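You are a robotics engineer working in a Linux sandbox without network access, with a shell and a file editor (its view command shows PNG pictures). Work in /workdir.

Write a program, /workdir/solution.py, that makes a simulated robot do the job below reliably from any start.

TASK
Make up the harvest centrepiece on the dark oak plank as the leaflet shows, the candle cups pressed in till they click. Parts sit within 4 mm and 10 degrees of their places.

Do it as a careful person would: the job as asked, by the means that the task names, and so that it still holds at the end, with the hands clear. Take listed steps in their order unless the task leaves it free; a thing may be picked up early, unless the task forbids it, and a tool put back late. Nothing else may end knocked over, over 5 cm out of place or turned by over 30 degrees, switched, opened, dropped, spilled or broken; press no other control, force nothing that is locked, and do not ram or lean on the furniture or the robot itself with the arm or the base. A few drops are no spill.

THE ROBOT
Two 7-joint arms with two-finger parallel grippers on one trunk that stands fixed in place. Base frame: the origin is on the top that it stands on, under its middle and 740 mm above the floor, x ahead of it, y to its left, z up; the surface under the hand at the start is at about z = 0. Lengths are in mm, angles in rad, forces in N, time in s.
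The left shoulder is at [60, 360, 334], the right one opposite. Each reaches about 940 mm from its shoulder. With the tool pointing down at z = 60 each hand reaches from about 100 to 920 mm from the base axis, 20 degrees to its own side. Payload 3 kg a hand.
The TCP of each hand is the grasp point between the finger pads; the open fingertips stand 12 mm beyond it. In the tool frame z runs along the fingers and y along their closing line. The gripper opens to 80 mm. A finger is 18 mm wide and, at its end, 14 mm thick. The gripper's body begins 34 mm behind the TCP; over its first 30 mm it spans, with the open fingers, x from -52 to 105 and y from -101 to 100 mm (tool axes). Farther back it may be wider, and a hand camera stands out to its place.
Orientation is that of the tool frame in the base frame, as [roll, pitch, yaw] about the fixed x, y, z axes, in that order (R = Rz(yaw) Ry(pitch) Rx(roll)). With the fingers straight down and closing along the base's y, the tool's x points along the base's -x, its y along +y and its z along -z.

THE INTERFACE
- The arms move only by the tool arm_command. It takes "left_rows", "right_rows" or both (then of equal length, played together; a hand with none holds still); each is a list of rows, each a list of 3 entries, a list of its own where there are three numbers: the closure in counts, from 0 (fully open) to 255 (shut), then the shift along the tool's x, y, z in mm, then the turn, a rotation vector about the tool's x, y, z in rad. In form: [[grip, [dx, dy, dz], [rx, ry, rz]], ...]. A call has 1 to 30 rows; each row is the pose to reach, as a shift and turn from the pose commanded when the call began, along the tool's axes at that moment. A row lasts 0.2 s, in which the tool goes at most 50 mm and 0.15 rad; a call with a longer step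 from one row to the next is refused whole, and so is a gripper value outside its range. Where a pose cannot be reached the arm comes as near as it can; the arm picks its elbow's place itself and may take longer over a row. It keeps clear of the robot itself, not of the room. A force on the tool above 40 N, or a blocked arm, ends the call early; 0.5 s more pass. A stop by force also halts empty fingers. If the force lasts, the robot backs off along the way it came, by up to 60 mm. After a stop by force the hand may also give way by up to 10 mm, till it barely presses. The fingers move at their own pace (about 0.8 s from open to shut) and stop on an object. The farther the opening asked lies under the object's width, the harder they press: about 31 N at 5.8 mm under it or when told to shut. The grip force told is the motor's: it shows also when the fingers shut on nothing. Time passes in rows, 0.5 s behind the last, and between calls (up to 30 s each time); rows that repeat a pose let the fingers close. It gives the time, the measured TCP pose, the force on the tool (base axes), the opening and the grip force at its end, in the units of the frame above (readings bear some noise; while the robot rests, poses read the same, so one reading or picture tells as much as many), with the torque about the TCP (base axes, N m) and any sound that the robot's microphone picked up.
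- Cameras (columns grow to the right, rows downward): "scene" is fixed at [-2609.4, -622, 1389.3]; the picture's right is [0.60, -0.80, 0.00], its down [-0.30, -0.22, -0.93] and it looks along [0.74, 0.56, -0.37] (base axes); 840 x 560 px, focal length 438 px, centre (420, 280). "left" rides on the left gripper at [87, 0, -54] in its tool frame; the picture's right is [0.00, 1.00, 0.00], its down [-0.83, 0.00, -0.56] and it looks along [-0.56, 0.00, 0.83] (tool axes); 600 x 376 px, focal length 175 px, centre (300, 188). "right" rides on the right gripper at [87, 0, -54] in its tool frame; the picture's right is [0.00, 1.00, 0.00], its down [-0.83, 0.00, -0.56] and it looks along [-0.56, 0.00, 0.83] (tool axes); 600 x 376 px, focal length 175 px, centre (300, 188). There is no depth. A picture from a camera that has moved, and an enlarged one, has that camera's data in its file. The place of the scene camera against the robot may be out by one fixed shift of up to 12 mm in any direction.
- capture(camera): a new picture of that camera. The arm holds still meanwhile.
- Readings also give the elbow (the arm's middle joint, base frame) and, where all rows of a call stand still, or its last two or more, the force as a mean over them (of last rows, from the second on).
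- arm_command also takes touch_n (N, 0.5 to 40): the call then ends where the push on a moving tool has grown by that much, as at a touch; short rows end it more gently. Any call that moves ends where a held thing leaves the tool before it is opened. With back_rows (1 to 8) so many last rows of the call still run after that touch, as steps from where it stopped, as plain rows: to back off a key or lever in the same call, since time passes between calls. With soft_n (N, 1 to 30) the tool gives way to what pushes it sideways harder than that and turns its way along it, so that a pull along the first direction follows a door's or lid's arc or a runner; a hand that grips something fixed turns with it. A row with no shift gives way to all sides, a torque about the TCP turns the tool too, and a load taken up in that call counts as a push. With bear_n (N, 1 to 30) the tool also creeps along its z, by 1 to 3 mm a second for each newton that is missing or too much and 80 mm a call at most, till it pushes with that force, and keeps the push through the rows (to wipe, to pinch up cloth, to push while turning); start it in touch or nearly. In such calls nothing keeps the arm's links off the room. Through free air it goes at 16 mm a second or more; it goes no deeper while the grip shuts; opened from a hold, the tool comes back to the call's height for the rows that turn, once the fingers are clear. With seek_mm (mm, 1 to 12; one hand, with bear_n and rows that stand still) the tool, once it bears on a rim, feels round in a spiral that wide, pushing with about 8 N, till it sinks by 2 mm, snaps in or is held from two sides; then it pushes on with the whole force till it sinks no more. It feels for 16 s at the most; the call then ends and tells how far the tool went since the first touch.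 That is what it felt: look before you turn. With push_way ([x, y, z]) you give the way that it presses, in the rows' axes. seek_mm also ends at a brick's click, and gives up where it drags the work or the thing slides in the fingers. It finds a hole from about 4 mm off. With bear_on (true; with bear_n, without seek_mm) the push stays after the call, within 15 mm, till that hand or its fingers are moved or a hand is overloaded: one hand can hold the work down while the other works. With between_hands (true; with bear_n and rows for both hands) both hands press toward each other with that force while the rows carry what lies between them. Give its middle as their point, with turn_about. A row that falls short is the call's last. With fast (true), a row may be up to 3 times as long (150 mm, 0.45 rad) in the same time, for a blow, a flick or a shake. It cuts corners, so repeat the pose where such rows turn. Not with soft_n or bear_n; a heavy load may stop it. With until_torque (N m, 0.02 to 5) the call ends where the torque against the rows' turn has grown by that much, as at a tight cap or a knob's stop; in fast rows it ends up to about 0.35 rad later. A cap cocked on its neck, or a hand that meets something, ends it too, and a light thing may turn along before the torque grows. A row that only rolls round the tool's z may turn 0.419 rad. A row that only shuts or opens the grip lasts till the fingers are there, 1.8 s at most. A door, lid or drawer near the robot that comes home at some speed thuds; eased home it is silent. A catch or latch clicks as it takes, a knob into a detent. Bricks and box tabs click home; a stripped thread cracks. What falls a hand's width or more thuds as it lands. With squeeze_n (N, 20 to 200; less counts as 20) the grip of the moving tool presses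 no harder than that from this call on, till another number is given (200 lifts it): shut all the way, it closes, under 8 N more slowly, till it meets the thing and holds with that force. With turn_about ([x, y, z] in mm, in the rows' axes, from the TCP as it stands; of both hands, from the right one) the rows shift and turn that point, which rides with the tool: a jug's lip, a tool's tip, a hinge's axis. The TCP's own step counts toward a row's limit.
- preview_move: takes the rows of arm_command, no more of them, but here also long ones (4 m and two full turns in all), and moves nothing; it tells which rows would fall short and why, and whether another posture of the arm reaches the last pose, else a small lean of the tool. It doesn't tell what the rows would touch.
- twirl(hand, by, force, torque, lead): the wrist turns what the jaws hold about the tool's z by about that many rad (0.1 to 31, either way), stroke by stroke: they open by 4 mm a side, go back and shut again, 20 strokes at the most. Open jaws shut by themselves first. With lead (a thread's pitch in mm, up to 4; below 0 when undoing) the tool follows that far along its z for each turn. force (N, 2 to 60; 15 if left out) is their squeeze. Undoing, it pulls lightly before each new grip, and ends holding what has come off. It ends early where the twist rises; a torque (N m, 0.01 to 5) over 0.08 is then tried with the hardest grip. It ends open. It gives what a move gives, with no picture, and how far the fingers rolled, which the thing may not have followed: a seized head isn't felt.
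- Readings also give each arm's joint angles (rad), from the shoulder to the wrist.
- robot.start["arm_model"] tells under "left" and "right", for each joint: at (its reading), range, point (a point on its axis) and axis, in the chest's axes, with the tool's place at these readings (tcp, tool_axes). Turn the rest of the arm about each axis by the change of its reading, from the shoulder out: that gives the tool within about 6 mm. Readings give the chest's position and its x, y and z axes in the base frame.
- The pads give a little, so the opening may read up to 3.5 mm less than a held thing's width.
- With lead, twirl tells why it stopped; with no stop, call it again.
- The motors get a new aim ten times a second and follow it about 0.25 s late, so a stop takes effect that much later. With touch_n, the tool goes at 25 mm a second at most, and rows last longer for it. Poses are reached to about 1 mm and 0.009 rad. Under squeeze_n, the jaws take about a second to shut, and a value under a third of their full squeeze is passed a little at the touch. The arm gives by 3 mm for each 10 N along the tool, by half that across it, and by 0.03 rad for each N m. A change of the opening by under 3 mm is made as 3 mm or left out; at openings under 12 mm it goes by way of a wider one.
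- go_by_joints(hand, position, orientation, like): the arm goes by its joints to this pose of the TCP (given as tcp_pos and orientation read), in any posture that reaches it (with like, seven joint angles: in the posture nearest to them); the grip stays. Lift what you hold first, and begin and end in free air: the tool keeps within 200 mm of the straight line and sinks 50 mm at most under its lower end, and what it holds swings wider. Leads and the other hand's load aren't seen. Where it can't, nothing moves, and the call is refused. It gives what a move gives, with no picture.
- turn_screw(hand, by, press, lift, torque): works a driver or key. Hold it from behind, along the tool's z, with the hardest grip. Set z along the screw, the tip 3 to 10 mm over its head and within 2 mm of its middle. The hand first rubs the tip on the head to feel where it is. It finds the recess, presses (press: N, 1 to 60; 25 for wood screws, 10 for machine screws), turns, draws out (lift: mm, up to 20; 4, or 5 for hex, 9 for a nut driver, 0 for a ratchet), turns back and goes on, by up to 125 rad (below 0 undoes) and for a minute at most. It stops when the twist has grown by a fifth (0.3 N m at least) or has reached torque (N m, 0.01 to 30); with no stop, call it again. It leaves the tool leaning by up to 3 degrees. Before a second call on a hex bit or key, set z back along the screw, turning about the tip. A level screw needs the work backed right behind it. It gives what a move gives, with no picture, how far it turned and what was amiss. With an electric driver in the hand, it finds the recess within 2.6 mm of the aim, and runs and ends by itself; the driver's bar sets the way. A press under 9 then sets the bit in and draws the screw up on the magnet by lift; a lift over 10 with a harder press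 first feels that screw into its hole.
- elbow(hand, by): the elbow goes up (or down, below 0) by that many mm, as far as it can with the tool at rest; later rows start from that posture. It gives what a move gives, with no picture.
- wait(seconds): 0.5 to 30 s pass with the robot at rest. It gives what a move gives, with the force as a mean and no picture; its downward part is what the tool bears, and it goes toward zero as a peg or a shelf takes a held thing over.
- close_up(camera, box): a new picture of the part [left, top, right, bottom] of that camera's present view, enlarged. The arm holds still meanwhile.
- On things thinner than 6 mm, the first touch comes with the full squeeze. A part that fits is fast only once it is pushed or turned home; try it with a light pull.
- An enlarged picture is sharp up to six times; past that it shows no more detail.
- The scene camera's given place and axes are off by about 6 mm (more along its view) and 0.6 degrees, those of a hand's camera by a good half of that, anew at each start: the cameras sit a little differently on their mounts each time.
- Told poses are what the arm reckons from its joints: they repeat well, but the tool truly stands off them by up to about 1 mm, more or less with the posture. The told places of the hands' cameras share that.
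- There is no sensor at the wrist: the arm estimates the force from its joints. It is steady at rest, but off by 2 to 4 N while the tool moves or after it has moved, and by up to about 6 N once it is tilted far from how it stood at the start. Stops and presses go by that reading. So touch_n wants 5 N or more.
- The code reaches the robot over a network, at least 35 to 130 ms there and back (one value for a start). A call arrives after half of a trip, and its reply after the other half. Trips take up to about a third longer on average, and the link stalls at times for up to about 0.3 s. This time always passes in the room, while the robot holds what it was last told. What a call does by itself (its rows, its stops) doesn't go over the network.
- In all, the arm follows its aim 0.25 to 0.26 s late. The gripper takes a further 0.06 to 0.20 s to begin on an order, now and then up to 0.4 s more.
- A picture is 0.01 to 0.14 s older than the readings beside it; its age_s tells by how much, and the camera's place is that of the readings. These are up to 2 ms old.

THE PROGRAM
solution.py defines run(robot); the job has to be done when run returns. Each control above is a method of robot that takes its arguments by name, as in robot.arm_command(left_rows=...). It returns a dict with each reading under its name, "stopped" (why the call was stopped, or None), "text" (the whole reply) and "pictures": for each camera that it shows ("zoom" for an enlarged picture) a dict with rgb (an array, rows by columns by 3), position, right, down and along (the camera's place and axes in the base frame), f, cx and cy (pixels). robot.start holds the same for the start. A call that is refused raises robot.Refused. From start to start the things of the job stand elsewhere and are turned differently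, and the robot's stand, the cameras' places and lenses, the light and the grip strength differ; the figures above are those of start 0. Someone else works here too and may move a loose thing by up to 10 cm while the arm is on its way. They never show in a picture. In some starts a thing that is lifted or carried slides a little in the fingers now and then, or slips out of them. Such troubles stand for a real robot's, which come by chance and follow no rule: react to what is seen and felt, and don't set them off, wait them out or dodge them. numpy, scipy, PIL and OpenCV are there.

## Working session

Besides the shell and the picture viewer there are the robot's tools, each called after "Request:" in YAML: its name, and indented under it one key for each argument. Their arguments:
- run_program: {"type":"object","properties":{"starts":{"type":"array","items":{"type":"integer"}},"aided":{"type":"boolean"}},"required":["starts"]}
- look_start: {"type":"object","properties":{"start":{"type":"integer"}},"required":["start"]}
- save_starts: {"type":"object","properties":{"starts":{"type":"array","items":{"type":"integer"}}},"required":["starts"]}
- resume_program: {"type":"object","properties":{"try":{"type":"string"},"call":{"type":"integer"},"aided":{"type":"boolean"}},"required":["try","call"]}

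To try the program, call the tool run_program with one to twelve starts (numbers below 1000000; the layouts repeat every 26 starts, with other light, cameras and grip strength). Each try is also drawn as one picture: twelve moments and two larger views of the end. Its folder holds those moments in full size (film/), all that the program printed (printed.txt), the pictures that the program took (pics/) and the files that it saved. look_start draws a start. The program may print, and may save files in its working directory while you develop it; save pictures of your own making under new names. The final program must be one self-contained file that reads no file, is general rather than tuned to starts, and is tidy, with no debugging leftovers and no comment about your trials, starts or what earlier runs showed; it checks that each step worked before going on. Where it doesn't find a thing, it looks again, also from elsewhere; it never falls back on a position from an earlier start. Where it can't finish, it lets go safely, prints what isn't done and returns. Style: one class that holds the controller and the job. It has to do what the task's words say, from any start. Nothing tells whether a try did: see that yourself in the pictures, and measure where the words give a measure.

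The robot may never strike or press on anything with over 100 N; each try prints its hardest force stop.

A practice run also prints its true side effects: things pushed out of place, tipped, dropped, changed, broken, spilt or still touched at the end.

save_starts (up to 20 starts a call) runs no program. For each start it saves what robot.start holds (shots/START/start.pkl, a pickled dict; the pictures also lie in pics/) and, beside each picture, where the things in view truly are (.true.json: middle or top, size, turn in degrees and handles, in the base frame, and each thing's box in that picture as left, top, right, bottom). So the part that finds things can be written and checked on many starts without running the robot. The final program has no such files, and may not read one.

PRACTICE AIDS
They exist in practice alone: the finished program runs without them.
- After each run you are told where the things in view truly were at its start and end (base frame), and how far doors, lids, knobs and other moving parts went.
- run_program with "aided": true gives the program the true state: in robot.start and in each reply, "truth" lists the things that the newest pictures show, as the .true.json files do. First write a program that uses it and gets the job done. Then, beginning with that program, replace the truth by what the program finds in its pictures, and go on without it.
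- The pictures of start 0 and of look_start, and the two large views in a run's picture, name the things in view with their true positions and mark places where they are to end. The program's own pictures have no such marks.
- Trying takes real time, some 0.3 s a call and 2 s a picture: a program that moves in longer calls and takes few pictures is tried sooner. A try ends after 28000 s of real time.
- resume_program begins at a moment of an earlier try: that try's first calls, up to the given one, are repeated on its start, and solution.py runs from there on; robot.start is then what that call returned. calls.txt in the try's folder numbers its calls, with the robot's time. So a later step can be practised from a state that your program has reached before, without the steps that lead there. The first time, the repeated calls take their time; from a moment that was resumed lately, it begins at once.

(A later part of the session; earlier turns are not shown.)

```bash
cd /workdir && cat src/10_geometry.py src/20_things.py src/25_camera.py
```

```text
import itertools
from collections import Counter
from types import SimpleNamespace

import cv2
import numpy as np
from scipy.optimize import least_squares, minimize
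from scipy.spatial.transform import Rotation
from scipy.stats import siegelslopes

# ---------------------------------------------------------------- geometry (mm, rad)

X, Y, Z = np.eye(3)
DOWN = np.diag([-1.0, 1.0, -1.0])
norm = np.linalg.norm


def unit(v):
    return v / norm(v, axis=-1, keepdims=True)


def rot(axis, angle):
    """Rotation matrices about the x, y or z axis (0, 1, 2)."""
    angle = np.asarray(angle, float)
    i, j = (axis + 1) % 3, (axis + 2) % 3
    R = np.zeros(angle.shape + (3, 3))
    R[..., axis, axis] = 1
    R[..., i, i] = R[..., j, j] = np.cos(angle)
    R[..., j, i] = np.sin(angle)
    R[..., i, j] = -np.sin(angle)
    return R


def turn(vector):
    return Rotation.from_rotvec(vector).as_matrix()


def frame_along(axis):
    """Some right-handed frame whose z is the given axis."""
    side = unit(np.cross(X if abs(axis[2]) > 0.95 else Z, axis))
    return np.column_stack([np.cross(side, axis), side, axis])


def degrees_between(a, b):
    return np.degrees(np.arccos(np.clip(np.sum(unit(a) * unit(b), axis=-1), -1, 1)))


def roll_pitch_yaw(R):
    yaw = np.arctan2(R[1, 0], R[0, 0])
    rest = rot(2, -yaw) @ R
    return np.array([np.arctan2(-rest[1, 2], rest[1, 1]), np.arctan2(-rest[2, 0], rest[0, 0]), yaw]).tolist()


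def tool_axes(yaw, pitch=0.0):
    """The tool pointing down, then leant away from its camera and yawed (degrees)."""
    return rot(2, np.radians(yaw)) @ rot(1, -np.radians(pitch)) @ DOWN


def solid(centre, half, axes=np.eye(3), rounding=0.0):
    """A box (three half sizes) or a cylinder (radius, half height) with rounded edges."""
    return SimpleNamespace(centre=np.asarray(centre, float), axes=axes, rounding=rounding,
                           half=np.asarray(half, float) - rounding)


def distance_to(body, points):
    local = np.abs((points - body.centre) @ body.axes)
    if len(body.half) == 2:
        local = np.stack([np.hypot(local[..., 0], local[..., 1]), local[..., 2]], -1)
    over = np.moveaxis(local - body.half, -1, 0).copy()
    outside = np.sqrt((np.maximum(over, 0) ** 2).sum(0))
    return outside + np.minimum(over.max(0), 0) - body.rounding


def clearance(balls, solids, enough=60.0):
    """The least gap between each set of balls (..., n, xyzr) and the solids, up to what is enough."""
    sets = balls.reshape(-1, *balls.shape[-2:])
    gap = np.full(len(sets), float(enough))
    middles = sets[:, :, :3].mean(1)
    reach = (norm(sets[:, :, :3] - middles[:, None], axis=2) + sets[:, :, 3]).max(1)
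    for body in solids:
        near = distance_to(body, middles) - reach < gap
        if near.any():
            close = sets[near]
            gap[near] = np.minimum(gap[near], (distance_to(body, close[..., :3]) - close[..., 3]).min(1))
    return gap.reshape(balls.shape[:-2])


def gap_between(a, b):
    """The least gap between two sets of balls."""
    pa, pb = a[..., :3], np.swapaxes(b[..., :3], -1, -2)
    square = (pa ** 2).sum(-1, keepdims=True) + (pb ** 2).sum(-2, keepdims=True) - 2 * pa @ pb
    return (np.sqrt(np.abs(square)) - a[..., 3:] - b[..., None, :, 3]).min((-1, -2))


def carried(balls, p, R):
    """Balls given in a frame (or in many), in the base frame."""
    centres = balls[:, :3] @ np.swapaxes(R, -1, -2) + np.asarray(p)[..., None, :]
    return np.concatenate([centres, np.broadcast_to(balls[:, 3:], centres.shape[:-1] + (1,))], -1)


# ---------------------------------------------------------------- the robot's build

HANDS = ("left", "right")
OTHER = {"left": "right", "right": "left"}
SIDE = {"left": 1, "right": -1}
LIMITS = np.array([[-2.862, 2.862], [-1.727, 1.727], [-2.862, 2.862], [0.105, 3.036],
                   [-2.862, 2.862], [-0.575, 3.124], [-3.647, 2.076]])
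UPPER_ARM = np.array([82.5, 0, 316])
FOREARM = np.array([-82.5, 0, 384])
WRIST = np.array([-88.0, 0, 207])
REST = np.array([0.75, -0.7, -0.95, 2.0, -0.6, 1.7, -0.6])  # the hand up and aside, the shoulder edge-on to the work

# Balls that cover the links of the right arm, each in its joint's frame; the left is its mirror image.
LINK_BALLS = [np.array(balls, float) for balls in (
    [(0, 0, -290, 68), (0, 0, -220, 60), (0, 0, -150, 62), (0, -35, -75, 64), (0, -60, 0, 68), (0, 60, 0, 68)],
    [(0, 35, 75, 64), (0, 0, 140, 60), (0, 0, 195, 58)],
    [(0, 0, 245, 60), (45, 35, 285, 60), (82.5, 55, 316, 60)],
    [(0, -55, 0, 60), (-45, -35, 35, 60), (-82.5, 0, 85, 60)],
    [(0, 0, -255, 58), (0, 15, -205, 60), (0, 65, -150, 44), (0, 80, -100, 42), (0, 80, -50, 46), (0, 72, 0, 58)],
    [(0, -10, 0, 54), (-45, 0, 0, 52), (-88, 0, -42, 50), (-88, 0, 0, 50), (-88, 0, 40, 48)])]
BENCH = solid((0, 0, -500), (3000, 3000, 500))
MAST = [solid((30, 0, 30), (52, 32)), solid((0, 0, 85), (85, 28, 18)),
        solid((-50, 0, 500), (35, 20, 450), rot(1, -0.14)), solid((-120, 0, 920), (80, 80, 90))]
PLINTHS = [body for y in (-360, 360) for body in (solid((60, y, 30), (72, 30)), solid((60, y, 120), (60, 120)),
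                                                  solid((-15, y, 10), (85, 98, 10)), solid((0, y, 50), (70, 76, 50)))]
KEEP_OUT = [solid((60, y, 0), (104, 165), rounding=25) for y in (-360, 360)]  # the robot lets no hand in there


def shoulder(hand):
    return np.array([60.0, 360.0 * SIDE[hand], 334.0])


def mirror(hand):
    return np.array([-SIDE[hand], 1] * 3 + [-SIDE[hand]])


def joint_frames(hand, q):
    """Origin and axes of the frame behind each joint; the last one is the tool's."""
    q = np.asarray(q) * mirror(hand)
    p, R, frames = shoulder(hand), np.eye(3), []
    for i in range(7):
        p = p + R @ {3: UPPER_ARM, 4: FOREARM, 6: WRIST}.get(i, np.zeros(3))
        R = R @ rot(1 if i % 2 else 2, q[..., i])
        frames.append((p, R))
    return frames


def solutions(hand, p, R, count):
    """Joint angles (..., n, 7) for tool poses, over a range of angles of the last joint; nan where there are none."""
    q7 = np.linspace(LIMITS[6, 0] + 0.1, LIMITS[6, 1] - 0.1, count) * mirror(hand)[6]
    R6 = R[..., None, :, :] @ rot(2, -q7)
    reach = p[..., None, :] - R6 @ WRIST - shoulder(hand)
    a, b = norm(UPPER_ARM), norm(FOREARM)
    found = []
    with np.errstate(invalid="ignore", divide="ignore"):
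        q4 = (np.radians(degrees_between(UPPER_ARM, FOREARM))
              + np.arccos(((reach ** 2).sum(-1) - a * a - b * b) / (2 * a * b)))
        v = rot(1, -q4) @ UPPER_ARM + FOREARM
        w = np.einsum("...ji,...j->...i", R6, reach)
        twist = np.arcsin(-w[..., 1] / v[..., 0])
        for q5 in (twist, np.pi - twist):
            q6 = np.arctan2(np.cos(q5) * v[..., 0], v[..., 2]) - np.arctan2(w[..., 0], w[..., 2])
            S = R6 @ rot(1, -q6) @ rot(2, -q5) @ rot(1, -q4)
            for k in (1, -1):
                q1, q3 = np.arctan2(k * S[..., 1, 2], k * S[..., 0, 2]), np.arctan2(k * S[..., 2, 1], -k * S[..., 2, 0])
                found.append(np.stack([q1, k * np.arccos(S[..., 2, 2]), q3, q4, q5, q6, q7 + 0 * q6], -1))
        middle = LIMITS.mean(1)
        q = (np.concatenate(found, -2) * mirror(hand) - middle + np.pi) % (2 * np.pi) - np.pi + middle
        return np.where(joint_room(q).min(-1, keepdims=True) > 0.06, q, np.nan)


def postures(hand, p, R):
    q = solutions(hand, p, R, 90)
    return q[~np.isnan(q[:, 0])]


def joint_room(q):
    return np.minimum(q - LIMITS[:, 0], LIMITS[:, 1] - q)


def follow(hand, q, shift):
    """The postures into which a straight shift of the tool leads, and by how much each misses."""
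    start, R = joint_frames(hand, q)[-1]
    steps = int(norm(shift) / 30) + 1
    for k in range(1, steps + 3):
        frames = joint_frames(hand, q)
        p, now = frames[-1]
        axes = [F[..., 1 if i % 2 else 2] * mirror(hand)[i] for i, (_, F) in enumerate(frames)]
        J = np.stack([np.concatenate([np.cross(a, p - o) / 300, a], -1) for a, (o, _) in zip(axes, frames)], -1)
        miss = start + shift * min(1, k / steps) - p
        error = np.concatenate([miss / 300, np.cross(now, R, axis=-2).sum(-1) / 2], -1)
        Jt = np.swapaxes(J, -1, -2)
        q = q + (Jt @ np.linalg.solve(J @ Jt + 1e-3 * np.eye(6), error[..., None]))[..., 0]
    return q, norm(miss, axis=-1)


def strain(q):
    return 6 * (np.maximum(0.45 - joint_room(q), 0) ** 2).sum(-1)


def awkwardness(q):
    """Low for postures with the elbow high, the arm unwound and the joints far from their ends."""
    elbow = UPPER_ARM[2] * np.cos(q[..., 1]) - UPPER_ARM[0] * np.sin(q[..., 1]) * np.cos(q[..., 2])
    wound = np.abs(q[..., 0:6:2])
    return (strain(q) + (norm(UPPER_ARM) - elbow) / 250 + wound ** 2 @ (0.12, 0.24, 0.12)
            + 3 * (np.maximum(wound - (1.7, 1.2, 1.9), 0) ** 2).sum(-1)
            + 4 * np.maximum(1.0 - q[..., 3], 0) + 10 * np.maximum(-0.8 - q[..., 1], 0)
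            + 4 * np.maximum(-q[..., 1], 0) * np.maximum(wound[..., 1] - 1, 0))


def least_awkwardness(hand, p, R):
    """For many tool poses, the awkwardness of the easiest posture; infinite where none is found."""
    return np.nan_to_num(awkwardness(solutions(hand, p, R, 24)), nan=np.inf).min(-1)


def finger_balls(opening):
    balls = [(x, y, z, 3) for x in (-6, 0, 6) for y in (3, 11) for z in (9, 3, -3)]
    balls += [(x, y, z, 4) for x in (-6.5, 6.5) for z, outer in ((-10, 14), (-17, 18), (-24, 22), (-31, 22))
              for y in (6, outer)]
    one = np.array(balls, float) + (0, opening / 2, 0, 0)
    return np.vstack([one, one * (1, -1, 1, 1)])


def palm_balls():
    """The gripper's body, the box on its back, the camera on its stalk and the last link."""
    balls = [(x, y, -42, 8) for x in (-9, 9) for y in np.linspace(-93, 93, 17)]
    balls += [(0, y, z, r) for z, r in ((-62, 22), (-84, 25), (-106, 24)) for y in np.linspace(-82, 82, 9)]
    balls += [(-46, y, z, 6) for y in (-10, 0, 10) for z in (-50, -60, -70, -80)]
    balls += [(x, y, z, 6) for x, z in ((80, -62), (90, -55), (100, -72), (90, -79)) for y in (-10, 10)]
    balls += [(-32, 0, -58, 15), (90, 0, -67, 16), (70, 0, -78, 9), (55, 0, -84, 9), (40, 0, -90, 9),
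              (0, 0, -95, 34), (0, 0, -135, 50), (0, 62, -132, 30), (0, -62, -132, 30)]
    return np.array(balls, float)


PALM = palm_balls()


def link_balls(hand, q):
    frames = joint_frames(hand, q)
    return np.concatenate([carried(balls * (1, -SIDE[hand], 1, 1), p, R)
                           for balls, (p, R) in zip(LINK_BALLS, frames)], -2)


# ---------------------------------------------------------------- the kit

BOARDS = {"plank": (340, 120, 45), "gourd block": (224, 144, 34), "candle block": (216, 130, 34)}
HOLES = np.array([(x, 28, 45) for x in (-130, -65, 0, 65, 130)] + [(x, -30, 45) for x in (-125, -41.67, 41.67, 125)])
HOLE_RADII = (6.1, 6.8, 6.1, 6.8, 6.1, 3.2, 3.2, 3.2, 3.2)
PLANK_LEEWAY = 37  # how far the plank may be slid to make room at a hole
PLANK_SPREAD = 95  # how far from its middle the plank's weight bears, on average
CANDLE_SOCKETS = np.array([(x, 35, 8) for x in (-75, 0, 75)])
LEAFLET_LEAN = 0.47
LEAFLET_CORNERS = [(x, y, z) for x, z in ((0, 0), (134, 265), (193, 0)) for y in (-210, 210)]


def sort_of_part(name, pieces, middle, grips, mouth, seat):
    """A turned shape, measured up its axis from the tip that goes into the plank.

    pieces: (colour, [(height, radius), ...]), each convex, in their order from the tip
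    middle: the height of the bulk
    grips: (width, heights, skews in degrees) of the ways to hold it, the proper way first
    mouth, seat: the tip's level above the bench where it enters and where it is home
    """
    spin = np.linspace(0, 2 * np.pi, 20, endpoint=False)
    hulls = [np.array([(r * np.cos(a), r * np.sin(a), s) for s, r in profile for a in spin]) for _, profile in pieces]
    ends = np.cumsum([0] + [len(hull) for hull in hulls])
    return SimpleNamespace(name=name, family=name.split()[-1], pieces=pieces, middle=middle, grips=grips,
                           mouth=mouth, seat=seat, length=pieces[-1][1][-1][0], points=np.vstack(hulls),
                           spans=[slice(a, b) for a, b in zip(ends, ends[1:])])


def gourd(colour, radius, top, length):
    middle, half = (22 + top) / 2, (top - 22) / 2
    body = [(middle + half * k, radius * (0.3 + 0.7 * (1 - abs(k) ** 2.2) ** (1 / 2.2)))
            for k in np.sin(np.linspace(-np.pi / 2, np.pi / 2, 9))]
    pieces = [("pick", [(0, 1.2), (4.5, 2.75), (22, 2.75)]), (colour, body), ("stalk", [(top, 3.2), (length, 2.0)])]
    grips = [(2 * radius, [middle], [0]), (2 * radius, [middle], [20, -20, 38, -38])]
    return sort_of_part(colour + " gourd", pieces, middle, grips, 45, 23)


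def candle(name, colour, length):
    pieces = [(colour, [(0, 8.5), (3, 10.5), (length - 13, 10.5), (length - 1, 4)])]
    grips = [(21, [length - 28, length - 42], [0]), (21, np.linspace(20, length - 56, 4), [0])]
    return sort_of_part(name, pieces, length / 2, grips, 71, 51)


CUP = sort_of_part("candle cup", [("brass", [(0, 4.7), (2, 5.8), (16, 5.8)]),
                                  ("brass", [(16, 19), (18, 21), (19.5, 21)]),
                                  ("brass", [(19.5, 14), (42, 14.4)])],
                   28, [(28, [33, 35, 37], [0]), (28, [39], [0]), (11.6, [3, 6], [0])], 45, 29)
POSY = sort_of_part("heather posy", [("tube", [(0, 3), (5, 6.2), (48, 6.2)]), ("tube", [(48, 7.5), (55, 7.5)]),
                                     ("heather", [(55, 5), (85, 13), (110, 15), (122, 12)])],
                    28, [(15, [40, 48], [0]), (12.4, [14, 22, 30], [0])], 45, 20.5)
TALL, SHORT = candle("tall candle", "cream", 150), candle("short candle", "red", 110)
GOURDS = [gourd("white", 23, 49.5, 60), gourd("orange", 23.3, 47, 57),
          gourd("green", 22, 62, 69), gourd("striped", 23, 54, 62)]

# The leaflet's steps: which sort of part goes to which of the plank's holes.
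STEPS = [[(CUP, 0), (CUP, 2), (CUP, 4)], [(POSY, 1), (POSY, 3)], [(TALL, 2), (SHORT, 0), (SHORT, 4)],
         list(zip(GOURDS, (5, 6, 7, 8)))]


def middle_of(part):
    return part.tip + part.sort.middle * part.axis


def socket_level(part):
    """The level below which a part is hidden: a candle stands in its block, a posy only in the plank."""
    levels = {"candle": BOARDS["candle block"][2], "posy": BOARDS["plank"][2]}
    return levels.get(part.sort.family, -np.inf) if part.axis[2] > 0.95 else -np.inf


def moved(part, p, R):
    """A part given in a frame, in the base frame."""
    return SimpleNamespace(sort=part.sort, tip=p + R @ part.tip, axis=R @ part.axis)


def seen_from(part, p, R):
    return moved(part, -R.T @ p, R.T)


def part_points(sort, tip, axis):
    return sort.points @ frame_along(axis).T + tip


def part_solids(part):
    solids = []
    for _, profile in part.sort.pieces:
        low, high, radius = profile[0][0], profile[-1][0], max(r for _, r in profile)
        half = (radius, (high - low) / 2)
        solids.append(solid(part.tip + part.axis * (low + high) / 2, half, frame_along(part.axis),
                            0.85 * min(half) * (len(profile) > 4)))
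    return solids


def part_balls(part):
    heights, radii = np.array([ring for _, profile in part.sort.pieces for ring in profile]).T
    along = np.arange(4, part.sort.length, 14)
    return np.column_stack([part.tip + np.outer(along, part.axis), np.interp(along, heights, radii) + 1])


def on_board(place, points):
    return np.asarray(points, float) @ rot(2, place[2]).T + (place[0], place[1], 0)


def board_solid(name, place):
    half = np.array(BOARDS[name]) / 2
    return solid((place[0], place[1], half[2]), half, rot(2, place[2]))


def leaflet_solids(place):
    axes = rot(2, place[2]) @ rot(1, LEAFLET_LEAN)
    return [solid(on_board(place, (0, 0, 0)) + axes @ (10, 0, 148), (12, 213, 150), axes),
            solid(on_board(place, (160, 0, 130)), (40, 213, 130), rot(2, place[2]))]


def corners(box):
    half = box.half[[0, -2, -1]] + box.rounding
    return box.centre + (np.array(list(itertools.product((-1, 1), repeat=3))) * half) @ box.axes.T


# ---------------------------------------------------------------- pictures and colours

CAMERA_AT = np.array([87.0, 0, -54])
CAMERA_AXES = rot(1, -0.598) @ rot(2, np.pi / 2)
PICTURE = np.array([600.0, 376.0])
CLEAR_VIEW = (108, 0, 492, 240)

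# Each colour as margins that must all be positive, in the logs of red/green (a), green/blue (b)
# and green (v), all taken against those of the bench top.
COLOURS = {
    "bench": lambda a, b, v: (0.05 - abs(a), 0.055 - abs(b - 0.01)),
    "wood": lambda a, b, v: (a - 0.06, 0.3 - a, 0.32 - b, b + 0.1, a - b + 0.07),
    "oak": lambda a, b, v: (a - 0.06, 0.22 - a, b + 0.1, a - b - 0.075),
    "paper": lambda a, b, v: (-0.05 - b, b + 0.25, 0.02 - a, a + 0.15),
    "pick": lambda a, b, v: (a - 0.04, 0.29 - a, b - 0.06, 0.38 - b, b - 1.1 * a + 0.015, 1.5 * a - b + 0.05,
                             (v + 0.65 + 2.5 * b) / 20),
    "stalk": lambda a, b, v: (np.maximum(a + b - 0.2, (-1 - v) / 10), 0.5 - b, a + 0.08, (-0.3 - v) / 10),
    "brass": lambda a, b, v: ((b - 0.3) / 4,
                              np.maximum(np.minimum(a - 0.03 - 0.13 * b, 0.18 + 0.13 * b - 0.1 * v - a), 0.004)),
    "orange": lambda a, b, v: ((b - 0.33) / 4, a - 0.18, np.maximum(a - 0.25 - 0.08 * b, 0.004)),
    "striped": lambda a, b, v: (b - 0.07, b - a - 0.04, np.maximum(0.06 + 0.12 * b - a, -0.002), a + 0.08),
    "white": lambda a, b, v: (-0.035 - b, b + 0.22, 0.01 - a, a + 0.12, (v + 0.5) / 10),
    "green": lambda a, b, v: (0.5 * b - 0.06 - a, a + 0.33, 0.25 - b, (-0.2 - v - 3 * np.maximum(b, 0)) / 10),
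    "red": lambda a, b, v: ((a - 0.38) / 4, (0.25 - abs(b)) / 3),
    "cream": lambda a, b, v: (0.06 - abs(a - 0.005), 0.075 - abs(b)),
    "tube": lambda a, b, v: ((-0.22 - a) / 3, b + 0.03),
    "heather": lambda a, b, v: (np.maximum(np.minimum(a - 0.1, -0.15 - b), np.minimum(-0.07 - a, 0.012)) / 2,),
}


def camera_on(p, R):
    return SimpleNamespace(p=p + R @ CAMERA_AT, R=R @ CAMERA_AXES, f=174.7, centre=PICTURE / 2)


def remount(view, error):
    """Correct a picture's told camera pose by the error of that camera's mount."""
    p, R = view.told
    view.p, view.R = p + R @ error[:3], R @ turn(error[3:])
    return view


def project(view, points):
    local = (points - view.p) @ view.R
    return view.centre + view.f * local[..., :2] / np.maximum(local[..., 2:], 1.0)


def pixel_size(view, points):
    return (points - view.p) @ view.R[:, 2] / view.f


def in_clear_view(camera, point, border=0):
    column, row = project(camera, point)
    return bool(CLEAR_VIEW[0] + border < column < CLEAR_VIEW[2] - border and border < row < CLEAR_VIEW[3] - border)


def sample(view, image, points):
    """What an image of this view shows at a grid of points, and where the view covers them."""
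    pixels = project(view, points).astype(np.float32)
    seen = ((pixels >= 0) & (pixels <= np.array(image.shape[1::-1]) - 1)).all(-1)
    seen &= (points - view.p) @ view.R[:, 2] > 5
    return cv2.remap(image, pixels, None, cv2.INTER_LINEAR, borderMode=cv2.BORDER_REPLICATE), seen


def grid(xs, ys, z=0.0):
    x, y = np.meshgrid(xs, ys, indexing="ij")
    return np.stack([x, y, np.full(x.shape, float(z))], -1)


def hues(rgb):
    red, green, blue = cv2.split(np.log(cv2.GaussianBlur(rgb.astype(np.float32), (0, 0), 1) + 6))
    return np.array([red - green, green - blue, green])


def smoothness(view):
    """Positive where the picture is plain in some direction, unlike the bench's grain."""
    down, across = np.gradient(cv2.GaussianBlur(view.hues[2], (0, 0), 0.7))
    rough = np.inf
    for angle in np.linspace(0, np.pi, 24, endpoint=False):
        c, s = float(np.cos(angle)), float(np.sin(angle))
        line = cv2.line(np.zeros((25, 25), np.float32), (round(12 - 12 * c), round(12 - 12 * s)),
                        (round(12 + 12 * c), round(12 + 12 * s)), 1)
        line /= line.sum()
        slope = c * across + s * down
        rough = np.minimum(rough, cv2.filter2D(np.abs(slope - cv2.filter2D(slope, -1, line)), -1, line))
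    grain = np.median(rough[likeness(view, "bench") >= min(0, likeness(view, "bench").max())])
    return np.clip(5 * (0.75 - cv2.GaussianBlur(rough, (0, 0), 1.5) / grain), -1, 1)


def likeness(view, colour):
    """From -1 to 1, how much each pixel has that colour."""
    if colour not in view.likeness:
        view.likeness[colour] = np.clip(np.minimum.reduce(COLOURS[colour](*view.hues)) / 0.015, -1, 1)
    return view.likeness[colour]


def fill(image, pixels, value=1):
    outline = cv2.convexHull(np.rint(np.clip(pixels, -4000, 4000) * 16).astype(np.int32))
    return cv2.fillConvexPoly(image, outline, value, cv2.LINE_8, 4)


def silhouette(view, hulls=(), balls=()):
    """The pixels covered by convex sets of points and by balls."""
    image = np.zeros(view.rgb.shape[:2], np.uint8)
    ring = rot(2, np.linspace(0, 2 * np.pi, 16, endpoint=False)) @ X
    discs = [ball[:3] + ball[3] * ring @ frame_along(unit(ball[:3] - view.p)).T for ball in balls]
    for points in [*hulls, *discs]:
        if (pixel_size(view, points) > 0).mean() > 0.6:
            fill(image, project(view, points))
    return image > 0


def over_bench(view):
    """The pixels that look down on the robot's own bench."""
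    rows, columns = np.indices(view.rgb.shape[:2])
    rays = np.dstack([columns - view.centre[0], rows - view.centre[1], view.f + 0 * rows]) @ view.R.T
    x, y, _ = np.moveaxis(view.p + rays * view.p[2] / np.maximum(-rays[..., 2:], 1e-3), -1, 0)
    right, left, depth = view.extent
    return (x < depth - 20) & (right + 10 < y) & (y < left - 10)


def evidence(view, colour, known=(), aloft=False):
    """What each pixel says for or against a thing of that colour, other than the known parts.

    What may hide the thing says little, as the boards may unless it is aloft. So do the leaflet, the robot
    and the room beyond the bench, which share some colours with the parts."""
    like = likeness(view, colour)
    if colour == "cream":
        view.plain = smoothness(view) if view.plain is None else view.plain
        like = np.where(silhouette(view, view.boards), like, np.minimum(like, 0.6 * view.plain))
    if colour in ("white", "heather") or colour == "green" and not aloft:
        if view.foreign is None:
            view.foreign = silhouette(view, view.furniture, view.robot) | ~over_bench(view)
        like = np.where(view.foreign, np.minimum(like, 0.15 * (colour != "heather")), like)
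    if known:
        taken = silhouette(view, [part_points(part.sort, part.tip, part.axis) for part in known])
        like = np.where(taken, np.minimum(like, 0.15), like)
    backdrop = likeness(view, "wood" if colour == "cream" else "bench") > 0
    if aloft:
        backdrop |= likeness(view, "wood") > 0
    elif colour == "green":
        backdrop &= view.hues[2] > -1.2
    like = np.where((like < 0) & ~backdrop, 0.4 * like, like)
    return np.where(silhouette(view, view.screens), 0.15 * like, like)
```

Request:
run_program:
  starts: [112,113,117,118,119,120,121,123,124,125,126,135]

```text
start 112: the program ran to its end; ended at 1674 s after 912 calls; force stops 0; side effects: none; picture: runs/080_start112/film.png
truly, at the start (base frame, mm): oak plank middle [386.0, -29.0, 23.0], turned -94.0 degrees; short candle middle [452.0, 371.0, 63.0], turned -65.0 degrees; tall candle middle [420.0, 439.0, 83.0], turned -65.0 degrees; short candle middle [484.0, 303.0, 63.0], turned -65.0 degrees; white gourd middle [216.0, -456.0, 30.0], turned 54.0 degrees; orange gourd middle [234.0, -349.0, 18.0], turned 107.0 degrees; green gourd middle [200.0, -210.0, 29.0], turned -94.0 degrees; striped gourd middle [208.0, -118.0, 31.0], turned -40.0 degrees; heather posy middle [465.0, -287.0, 14.0], turned -8.0 degrees; heather posy middle [434.0, -534.0, 14.0], turned -121.0 degrees; candle cup middle [237.0, 158.0, 21.0], turned 148.0 degrees; candle cup middle [402.0, 490.0, 21.0], turned 128.0 degrees; centrepiece leaflet middle [623.0, -112.0, 133.0], turned -85.0 degrees; gourd block middle [325.0, -335.0, 17.0], turned -90.0 degrees; candle block middle [420.0, 356.0, 17.0], turned -65.0 degrees
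truly, at the end (base frame, mm): oak plank middle [386.0, -29.0, 23.0], turned -94.0 degrees; short candle middle [405.0, -161.0, 107.0], turned 64.0 degrees; tall candle middle [414.0, -31.0, 127.0], turned 40.0 degrees; short candle middle [425.0, 98.0, 107.0], turned -66.0 degrees; white gourd middle [365.0, 98.0, 53.0], turned -176.0 degrees; orange gourd middle [359.0, 15.0, 51.0], turned -18.0 degrees; green gourd middle [353.0, -69.0, 58.0], turned 5.0 degrees; striped gourd middle [347.0, -151.0, 54.0], turned 8.0 degrees; heather posy middle [419.0, 33.0, 81.0], turned 62.0 degrees; heather posy middle [410.0, -96.0, 81.0], turned -133.0 degrees; candle cup middle [424.0, 98.0, 51.0], turned 114.0 degrees; candle cup middle [404.0, -161.0, 51.0], turned 121.0 degrees; candle cup middle [414.0, -31.0, 51.0], turned 16.0 degrees

start 113: the program ran to its end; ended at 2389 s after 1264 calls; force stops 0; side effects: none; picture: runs/080_start113/film.png
truly, at the start (base frame, mm): oak plank middle [329.0, 157.0, 23.0], turned -91.0 degrees; short candle middle [326.0, 467.0, 63.0], turned -87.0 degrees; tall candle middle [322.0, 542.0, 83.0], turned -87.0 degrees; short candle middle [329.0, 392.0, 63.0], turned -87.0 degrees; orange gourd middle [244.0, -115.0, 18.0], turned 69.0 degrees; green gourd middle [508.0, -87.0, 27.0], turned 4.0 degrees; striped gourd middle [457.0, -6.0, 31.0], turned 119.0 degrees; heather posy middle [195.0, -213.0, 14.0], turned 156.0 degrees; candle cup middle [357.0, 621.0, 21.0], turned -147.0 degrees; candle cup middle [443.0, 511.0, 21.0], turned -23.0 degrees; candle cup middle [291.0, 647.0, 21.0], turned -3.0 degrees; centrepiece leaflet middle [640.0, 111.0, 133.0], turned -86.0 degrees; candle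 block middle [291.0, 465.0, 17.0], turned -87.0 degrees; gourd block middle [334.0, -174.0, 17.0], turned -92.0 degrees
truly, at the end (base frame, mm): oak plank middle [329.0, 157.0, 23.0], turned -91.0 degrees; short candle middle [355.0, 26.0, 106.0], turned -163.0 degrees; tall candle middle [356.0, 156.0, 126.0], turned -150.0 degrees; short candle middle [360.0, 286.0, 107.0], turned -20.0 degrees; white gourd middle [301.0, 283.0, 53.0], turned -6.0 degrees; orange gourd middle [299.0, 200.0, 51.0], turned -55.0 degrees; green gourd middle [297.0, 116.0, 58.0], turned -167.0 degrees; striped gourd middle [297.0, 32.0, 54.0], turned 19.0 degrees; heather posy middle [358.0, 221.0, 81.0], turned -176.0 degrees; heather posy middle [355.0, 92.0, 81.0], turned -109.0 degrees; candle cup middle [357.0, 156.0, 50.0], turned 146.0 degrees; candle cup middle [359.0, 286.0, 51.0], turned -75.0 degrees; candle cup middle [354.0, 26.0, 50.0], turned -102.0 degrees
Looking again: the fingers didn't get round the candle cup.
Looking again: the fingers didn't get round the heather posy.
Looking again: the fingers didn't get round the heather posy.

start 117: the program ran to its end; ended at 1630 s after 841 calls; force stops 0; side effects: none; picture: runs/080_start117/film.png
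truly, at the start (base frame, mm): oak plank middle [306.0, 97.0, 23.0], turned -91.0 degrees; short candle middle [321.0, 418.0, 63.0], turned -83.0 degrees; short candle middle [330.0, 344.0, 63.0], turned -83.0 degrees; white gourd middle [183.0, -39.0, 30.0], turned 169.0 degrees; orange gourd middle [433.0, -122.0, 28.0], turned 112.0 degrees; green gourd middle [469.0, 8.0, 29.0], turned 137.0 degrees; striped gourd middle [197.0, 56.0, 31.0], turned 23.0 degrees; heather posy middle [479.0, -247.0, 14.0], turned 48.0 degrees; heather posy middle [283.0, -424.0, 14.0], turned 44.0 degrees; candle cup middle [215.0, 309.0, 17.0], turned -100.0 degrees; candle cup middle [458.0, 490.0, 21.0], turned -31.0 degrees; centrepiece leaflet middle [612.0, 128.0, 133.0], turned -87.0 degrees; candle block middle [286.0, 414.0, 17.0], turned -83.0 degrees
truly, at the end (base frame, mm): oak plank middle [306.0, 97.0, 23.0], turned -91.0 degrees; short candle middle [334.0, -33.0, 107.0], turned -158.0 degrees; tall candle middle [334.0, 96.0, 127.0], turned -81.0 degrees; short candle middle [336.0, 227.0, 106.0], turned -30.0 degrees; white gourd middle [278.0, 222.0, 53.0], turned -33.0 degrees; orange gourd middle [277.0, 139.0, 51.0], turned -96.0 degrees; green gourd middle [276.0, 55.0, 58.0], turned 27.0 degrees; striped gourd middle [276.0, -27.0, 54.0], turned 73.0 degrees; heather posy middle [336.0, 163.0, 81.0], turned -75.0 degrees; heather posy middle [334.0, 32.0, 81.0], turned -79.0 degrees; candle cup middle [333.0, -33.0, 51.0], turned 119.0 degrees; candle cup middle [336.0, 227.0, 50.0], turned -143.0 degrees; candle cup middle [334.0, 97.0, 51.0], turned -109.0 degrees

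start 118: the program ran to its end; ended at 2051 s after 1128 calls; force stops 0; side effects: none; picture: runs/080_start118/film.png
truly, at the start (base frame, mm): oak plank middle [345.0, 101.0, 23.0], turned -80.0 degrees; short candle middle [366.0, 477.0, 63.0], turned -94.0 degrees; tall candle middle [371.0, 551.0, 83.0], turned -94.0 degrees; short candle middle [361.0, 402.0, 63.0], turned -94.0 degrees; white gourd middle [236.0, -372.0, 30.0], turned 129.0 degrees; orange gourd middle [458.0, -174.0, 28.0], turned -68.0 degrees; green gourd middle [284.0, -29.0, 28.0], turned -177.0 degrees; striped gourd middle [472.0, -239.0, 26.0], turned 23.0 degrees; heather posy middle [568.0, -276.0, 14.0], turned 41.0 degrees; heather posy middle [143.0, -101.0, 14.0], turned -41.0 degrees; candle cup middle [420.0, 332.0, 21.0], turned -11.0 degrees; centrepiece leaflet middle [586.0, 217.0, 133.0], turned -93.0 degrees; candle block middle [331.0, 479.0, 17.0], turned -94.0 degrees
truly, at the end (base frame, mm): oak plank middle [345.0, 101.0, 23.0], turned -80.0 degrees; short candle middle [395.0, -23.0, 107.0], turned 156.0 degrees; tall candle middle [373.0, 107.0, 126.0], turned -178.0 degrees; short candle middle [350.0, 235.0, 107.0], turned -24.0 degrees; white gourd middle [294.0, 219.0, 53.0], turned -121.0 degrees; orange gourd middle [309.0, 137.0, 51.0], turned -174.0 degrees; green gourd middle [323.0, 55.0, 58.0], turned -127.0 degrees; striped gourd middle [338.0, -26.0, 54.0], turned -151.0 degrees; heather posy middle [385.0, 42.0, 81.0], turned 85.0 degrees; heather posy middle [362.0, 170.0, 81.0], turned 139.0 degrees; candle cup middle [396.0, -22.0, 51.0], turned -173.0 degrees; candle cup middle [373.0, 106.0, 50.0], turned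 -146.0 degrees; candle cup middle [350.0, 234.0, 51.0], turned -6.0 degrees
Looking again: the green gourd is not where it was.

start 119: the program ran to its end; ended at 1664 s after 913 calls; force stops 0; side effects: none; picture: runs/080_start119/film.png
truly, at the start (base frame, mm): oak plank middle [314.0, 170.0, 23.0], turned -89.0 degrees; short candle middle [263.0, 567.0, 63.0], turned -108.0 degrees; tall candle middle [286.0, 639.0, 83.0], turned -108.0 degrees; short candle middle [240.0, 496.0, 63.0], turned -108.0 degrees; white gourd middle [269.0, -298.0, 30.0], turned -170.0 degrees; orange gourd middle [210.0, -205.0, 28.0], turned 164.0 degrees; green gourd middle [461.0, 188.0, 23.0], turned 14.0 degrees; striped gourd middle [452.0, -126.0, 31.0], turned -27.0 degrees; heather posy middle [472.0, -23.0, 14.0], turned -167.0 degrees; heather posy middle [533.0, -257.0, 14.0], turned 107.0 degrees; candle cup middle [291.0, 461.0, 21.0], turned -138.0 degrees; candle cup middle [451.0, 555.0, 21.0], turned -165.0 degrees; candle cup middle [192.0, 142.0, 21.0], turned 77.0 degrees; centrepiece leaflet middle [598.0, 275.0, 133.0], turned -94.0 degrees; candle block middle [230.0, 578.0, 17.0], turned -108.0 degrees; gourd block middle [325.0, -135.0, 17.0], turned -90.0 degrees
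truly, at the end (base frame, mm): oak plank middle [314.0, 170.0, 23.0], turned -89.0 degrees; short candle middle [344.0, 40.0, 107.0], turned 158.0 degrees; tall candle middle [342.0, 171.0, 127.0], turned 158.0 degrees; short candle middle [341.0, 300.0, 106.0], turned -134.0 degrees; white gourd middle [283.0, 295.0, 53.0], turned 29.0 degrees; orange gourd middle [284.0, 212.0, 51.0], turned -26.0 degrees; green gourd middle [284.0, 128.0, 58.0], turned -142.0 degrees; striped gourd middle [285.0, 46.0, 54.0], turned -147.0 degrees; heather posy middle [342.0, 236.0, 81.0], turned -59.0 degrees; heather posy middle [342.0, 106.0, 81.0], turned -93.0 degrees; candle cup middle [340.0, 301.0, 50.0], turned -122.0 degrees; candle cup middle [343.0, 41.0, 51.0], turned 161.0 degrees; candle cup middle [342.0, 170.0, 51.0], turned -117.0 degrees; corner post middle [430.0, -704.0, 42.0], turned 0.0 degrees; price slate middle [305.0, -625.0, 39.0], turned -90.0 degrees

start 120: the program ran to its end; ended at 1655 s after 867 calls; force stops 0; side effects: none; picture: runs/080_start120/film.png
truly, at the start (base frame, mm): oak plank middle [239.0, 98.0, 23.0], turned 78.0 degrees; short candle middle [308.0, 444.0, 63.0], turned -100.0 degrees; tall candle middle [321.0, 518.0, 83.0], turned -100.0 degrees; short candle middle [296.0, 370.0, 63.0], turned -100.0 degrees; white gourd middle [405.0, -339.0, 42.0], turned -87.0 degrees; green gourd middle [106.0, -172.0, 27.0], turned 75.0 degrees; striped gourd middle [457.0, -62.0, 31.0], turned 47.0 degrees; heather posy middle [393.0, 59.0, 14.0], turned 30.0 degrees; candle cup middle [465.0, 375.0, 21.0], turned -86.0 degrees; candle cup middle [398.0, 186.0, 21.0], turned 86.0 degrees; centrepiece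 leaflet middle [610.0, 162.0, 133.0], turned -89.0 degrees; candle block middle [274.0, 450.0, 17.0], turned -100.0 degrees; gourd block middle [329.0, -263.0, 17.0], turned -89.0 degrees
truly, at the end (base frame, mm): oak plank middle [237.0, 99.0, 23.0], turned 78.0 degrees; short candle middle [236.0, 232.0, 106.0], turned -117.0 degrees; tall candle middle [210.0, 104.0, 127.0], turned -177.0 degrees; short candle middle [183.0, -22.0, 107.0], turned -166.0 degrees; white gourd middle [241.0, -29.0, 53.0], turned -95.0 degrees; orange gourd middle [258.0, 52.0, 51.0], turned -135.0 degrees; green gourd middle [275.0, 134.0, 58.0], turned -32.0 degrees; striped gourd middle [291.0, 215.0, 54.0], turned -161.0 degrees; heather posy middle [197.0, 41.0, 81.0], turned -99.0 degrees; heather posy middle [223.0, 169.0, 81.0], turned 165.0 degrees; candle cup middle [236.0, 232.0, 50.0], turned 81.0 degrees; candle cup middle [210.0, 105.0, 51.0], turned 118.0 degrees; candle cup middle [183.0, -23.0, 51.0], turned 58.0 degrees

start 121: the program ran to its end; ended at 1959 s after 1040 calls; force stops 0; side effects: none; picture: runs/080_start121/film.png
truly, at the start (base frame, mm): oak plank middle [310.0, 100.0, 23.0], turned -90.0 degrees; short candle middle [460.0, 446.0, 63.0], turned -87.0 degrees; tall candle middle [457.0, 521.0, 83.0], turned -87.0 degrees; short candle middle [464.0, 371.0, 63.0], turned -87.0 degrees; white gourd middle [204.0, -5.0, 30.0], turned 8.0 degrees; orange gourd middle [347.0, -434.0, 23.0], turned 104.0 degrees; green gourd middle [518.0, -119.0, 22.0], turned 115.0 degrees; heather posy middle [179.0, -122.0, 14.0], turned -39.0 degrees; heather posy middle [190.0, -202.0, 14.0], turned -21.0 degrees;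 candle cup middle [427.0, 235.0, 21.0], turned -131.0 degrees; candle block middle [425.0, 444.0, 17.0], turned -87.0 degrees; centrepiece leaflet middle [632.0, 164.0, 133.0], turned -92.0 degrees
truly, at the end (base frame, mm): oak plank middle [310.0, 100.0, 23.0], turned -90.0 degrees; short candle middle [338.0, -30.0, 106.0], turned -18.0 degrees; tall candle middle [338.0, 99.0, 127.0], turned -121.0 degrees; short candle middle [338.0, 230.0, 106.0], turned -85.0 degrees; white gourd middle [280.0, 225.0, 53.0], turned 157.0 degrees; orange gourd middle [280.0, 142.0, 51.0], turned -10.0 degrees; green gourd middle [281.0, 58.0, 58.0], turned 11.0 degrees; striped gourd middle [280.0, -25.0, 54.0], turned 56.0 degrees; heather posy middle [338.0, 165.0, 81.0], turned -7.0 degrees; heather posy middle [338.0, 35.0, 81.0], turned -134.0 degrees; candle cup middle [338.0, -30.0, 50.0], turned -133.0 degrees; candle cup middle [338.0, 230.0, 50.0], turned -178.0 degrees; candle cup middle [338.0, 100.0, 51.0], turned 47.0 degrees
Looking again: the candle cup is not in the fingers.

start 123: the program ran to its end; ended at 1790 s after 976 calls; force stops 0; side effects: none; picture: runs/080_start123/film.png
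truly, at the start (base frame, mm): oak plank middle [259.0, 180.0, 23.0], turned 91.0 degrees; short candle middle [430.0, 565.0, 63.0], turned -100.0 degrees; tall candle middle [443.0, 638.0, 83.0], turned -100.0 degrees; short candle middle [418.0, 491.0, 63.0], turned -100.0 degrees; white gourd middle [447.0, -146.0, 30.0], turned -53.0 degrees; orange gourd middle [424.0, -217.0, 17.0], turned 172.0 degrees; green gourd middle [328.0, -281.0, 22.0], turned 12.0 degrees; striped gourd middle [199.0, -111.0, 31.0], turned 161.0 degrees; heather posy middle [421.0, 96.0, 14.0], turned -102.0 degrees; heather posy middle [109.0, -132.0, 14.0], turned -178.0 degrees; candle cup middle [199.0, 642.0, 21.0], turned -58.0 degrees; candle cup middle [449.0, 234.0, 21.0], turned -150.0 degrees; candle cup middle [464.0, 368.0, 21.0], turned 161.0 degrees; centrepiece leaflet middle [604.0, 146.0, 133.0], turned -90.0 degrees; candle block middle [396.0, 570.0, 17.0], turned -100.0 degrees; gourd block middle [325.0, -135.0, 17.0], turned -90.0 degrees
truly, at the end (base frame, mm): oak plank middle [259.0, 180.0, 23.0], turned 91.0 degrees; short candle middle [229.0, 311.0, 106.0], turned -63.0 degrees; tall candle middle [232.0, 180.0, 127.0], turned 86.0 degrees; short candle middle [233.0, 50.0, 107.0], turned 168.0 degrees; white gourd middle [291.0, 56.0, 53.0], turned 57.0 degrees; orange gourd middle [289.0, 138.0, 51.0], turned 10.0 degrees; green gourd middle [288.0, 222.0, 58.0], turned 175.0 degrees; striped gourd middle [287.0, 305.0, 54.0], turned -169.0 degrees; heather posy middle [232.0, 115.0, 81.0], turned -113.0 degrees; heather posy middle [231.0, 244.0, 81.0], turned -144.0 degrees; candle cup middle [230.0, 310.0, 50.0], turned 128.0 degrees; candle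 cup middle [233.0, 50.0, 51.0], turned 140.0 degrees; candle cup middle [231.0, 180.0, 51.0], turned 14.0 degrees; corner post middle [430.0, -704.0, 42.0], turned 0.0 degrees; price slate middle [305.0, -625.0, 39.0], turned -90.0 degrees
Looking again: the candle cup is not in the fingers.

start 124: the program ran to its end; ended at 2239 s after 1173 calls; force stops 0; side effects: none; picture: runs/080_start124/film.png
truly, at the start (base frame, mm): oak plank middle [250.0, 206.0, 23.0], turned 7.0 degrees; short candle middle [402.0, 479.0, 63.0], turned -78.0 degrees; tall candle middle [386.0, 552.0, 83.0], turned -78.0 degrees; short candle middle [417.0, 406.0, 63.0], turned -78.0 degrees; white gourd middle [422.0, -335.0, 30.0], turned -31.0 degrees; orange gourd middle [190.0, -211.0, 17.0], turned -8.0 degrees; green gourd middle [425.0, -144.0, 24.0], turned -135.0 degrees; striped gourd middle [199.0, -81.0, 31.0], turned -124.0 degrees; heather posy middle [202.0, -138.0, 14.0], turned 157.0 degrees; heather posy middle [362.0, 41.0, 14.0], turned -48.0 degrees; candle cup middle [400.0, 643.0, 20.0], turned 165.0 degrees; candle cup middle [477.0, 412.0, 21.0], turned -20.0 degrees; candle block middle [367.0, 472.0, 17.0], turned -78.0 degrees; centrepiece leaflet middle [628.0, 269.0, 133.0], turned -93.0 degrees; gourd block middle [325.0, -185.0, 17.0], turned -90.0 degrees
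truly, at the end (base frame, mm): oak plank middle [250.0, 206.0, 23.0], turned 7.0 degrees; short candle middle [375.0, 250.0, 107.0], turned -112.0 degrees; tall candle middle [246.0, 234.0, 127.0], turned -111.0 degrees; short candle middle [118.0, 218.0, 107.0], turned -70.0 degrees; white gourd middle [129.0, 160.0, 53.0], turned -89.0 degrees; orange gourd middle [212.0, 170.0, 51.0], turned -159.0 degrees; green gourd middle [294.0, 181.0, 58.0], turned -110.0 degrees; striped gourd middle [377.0, 191.0, 54.0], turned 53.0 degrees; heather posy middle [311.0, 241.0, 81.0], turned 48.0 degrees; heather posy middle [182.0, 225.0, 81.0], turned 156.0 degrees; candle cup middle [375.0, 250.0, 51.0], turned -66.0 degrees; candle cup middle [117.0, 217.0, 51.0], turned -81.0 degrees; candle cup middle [246.0, 233.0, 51.0], turned -67.0 degrees
Looking again: the orange gourd is not where it was.

start 125: the program ran to its end; ended at 1940 s after 995 calls; force stops 0; side effects: none; picture: runs/080_start125/film.png
truly, at the start (base frame, mm): oak plank middle [258.0, -21.0, 23.0], turned 85.0 degrees; short candle middle [358.0, 306.0, 63.0], turned -106.0 degrees; tall candle middle [379.0, 378.0, 83.0], turned -106.0 degrees; short candle middle [337.0, 234.0, 63.0], turned -106.0 degrees; white gourd middle [459.0, -425.0, 23.0], turned -70.0 degrees; orange gourd middle [439.0, -130.0, 28.0], turned 70.0 degrees; green gourd middle [391.0, -191.0, 28.0], turned 64.0 degrees; striped gourd middle [247.0, -551.0, 31.0], turned 146.0 degrees; heather posy middle [409.0, -534.0, 14.0], turned -172.0 degrees; heather posy middle [392.0, -309.0, 14.0], turned 28.0 degrees; candle cup middle [464.0, 348.0, 21.0], turned -43.0 degrees; candle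 cup middle [386.0, 23.0, 21.0], turned -22.0 degrees; centrepiece leaflet middle [604.0, 89.0, 133.0], turned -91.0 degrees; gourd block middle [282.0, -394.0, 17.0], turned -71.0 degrees
truly, at the end (base frame, mm): oak plank middle [258.0, -21.0, 23.0], turned 85.0 degrees; short candle middle [241.0, 111.0, 107.0], turned -169.0 degrees; tall candle middle [230.0, -19.0, 127.0], turned -93.0 degrees; short candle middle [218.0, -148.0, 107.0], turned -159.0 degrees; white gourd middle [276.0, -147.0, 53.0], turned 55.0 degrees; orange gourd middle [284.0, -64.0, 51.0], turned 160.0 degrees; green gourd middle [291.0, 18.0, 58.0], turned -69.0 degrees; striped gourd middle [298.0, 101.0, 54.0], turned -91.0 degrees; heather posy middle [235.0, 47.0, 81.0], turned -105.0 degrees; heather posy middle [225.0, -83.0, 81.0], turned -93.0 degrees; candle cup middle [241.0, 111.0, 51.0], turned 86.0 degrees; candle cup middle [230.0, -18.0, 51.0], turned -55.0 degrees; candle cup middle [218.0, -148.0, 51.0], turned 155.0 degrees

start 126: the program ran to its end; ended at 1940 s after 1009 calls; force stops 0; side effects: none; picture: runs/080_start126/film.png
truly, at the start (base frame, mm): oak plank middle [246.0, 105.0, 23.0], turned 165.0 degrees; short candle middle [360.0, 330.0, 63.0], turned -90.0 degrees; tall candle middle [360.0, 405.0, 83.0], turned -90.0 degrees; white gourd middle [309.0, -453.0, 42.0], turned -170.0 degrees; orange gourd middle [437.0, -441.0, 28.0], turned -171.0 degrees; green gourd middle [425.0, -319.0, 27.0], turned 177.0 degrees; striped gourd middle [273.0, -104.0, 31.0], turned -174.0 degrees; heather posy middle [476.0, -357.0, 14.0], turned -49.0 degrees; heather posy middle [175.0, -237.0, 14.0], turned 7.0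 degrees; candle cup middle [198.0, 315.0, 21.0], turned 2.0 degrees; candle cup middle [448.0, 439.0, 21.0], turned 37.0 degrees; centrepiece leaflet middle [586.0, 5.0, 133.0], turned -89.0 degrees; candle block middle [325.0, 330.0, 17.0], turned -90.0 degrees; gourd block middle [325.0, -335.0, 17.0], turned -90.0 degrees
truly, at the end (base frame, mm): oak plank middle [246.0, 105.0, 23.0], turned 165.0 degrees; short candle middle [113.0, 112.0, 106.0], turned 162.0 degrees; tall candle middle [239.0, 78.0, 126.0], turned -129.0 degrees; short candle middle [363.0, 43.0, 106.0], turned -52.0 degrees; white gourd middle [374.0, 100.0, 53.0], turned -126.0 degrees; orange gourd middle [293.0, 123.0, 51.0], turned -63.0 degrees; green gourd middle [212.0, 144.0, 58.0], turned 32.0 degrees; striped gourd middle [133.0, 167.0, 54.0], turned -137.0 degrees; heather posy middle [176.0, 94.0, 81.0], turned -29.0 degrees; heather posy middle [301.0, 60.0, 81.0], turned 122.0 degrees; candle cup middle [113.0, 112.0, 50.0], turned 94.0 degrees; candle cup middle [364.0, 44.0, 50.0], turned -77.0 degrees; candle cup middle [238.0, 78.0, 50.0], turned -52.0 degrees

start 135: the program ran to its end; ended at 2256 s after 1216 calls; force stops 0; side effects: none; picture: runs/080_start135/film.png
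truly, at the start (base frame, mm): oak plank middle [291.0, 160.0, 23.0], turned -148.0 degrees; short candle middle [266.0, 464.0, 63.0], turned -72.0 degrees; white gourd middle [521.0, -275.0, 30.0], turned 129.0 degrees; orange gourd middle [461.0, -79.0, 28.0], turned -104.0 degrees; green gourd middle [158.0, 12.0, 29.0], turned -40.0 degrees; striped gourd middle [185.0, -186.0, 31.0], turned 17.0 degrees; heather posy middle [271.0, -355.0, 14.0], turned -106.0 degrees; heather posy middle [544.0, -184.0, 14.0], turned 49.0 degrees; candle cup middle [430.0, 401.0, 21.0], turned 49.0 degrees; candle cup middle [188.0, 651.0, 17.0], turned 25.0 degrees; candle cup middle [105.0, 627.0, 21.0], turned 54.0 degrees; centrepiece leaflet middle [611.0, 293.0, 133.0], turned -94.0 degrees; candle block middle [209.0, 525.0, 17.0], turned -72.0 degrees
truly, at the end (base frame, mm): oak plank middle [291.0, 160.0, 23.0], turned -148.0 degrees; short candle middle [195.0, 68.0, 107.0], turned 131.0 degrees; tall candle middle [306.0, 136.0, 126.0], turned -163.0 degrees; short candle middle [416.0, 204.0, 107.0], turned -52.0 degrees; white gourd middle [381.0, 252.0, 53.0], turned 20.0 degrees; orange gourd middle [311.0, 207.0, 51.0], turned 151.0 degrees; green gourd middle [240.0, 163.0, 58.0], turned -20.0 degrees; striped gourd middle [169.0, 119.0, 54.0], turned 149.0 degrees; heather posy middle [250.0, 101.0, 81.0], turned 139.0 degrees; heather posy middle [362.0, 171.0, 81.0], turned 136.0 degrees; candle cup middle [416.0, 205.0, 51.0], turned -20.0 degrees; candle cup middle [306.0, 136.0, 50.0], turned 46.0 degrees; candle cup middle [196.0, 67.0, 51.0], turned -99.0 degrees; corner post middle [430.0, -704.0, 42.0], turned 0.0 degrees; price slate middle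 [305.0, -625.0, 39.0], turned -90.0 degrees
Looking again: the fingers didn't get round the heather posy.
Looking again: the short candle is not in the fingers.
Looking again: the green gourd is not in the fingers.
```

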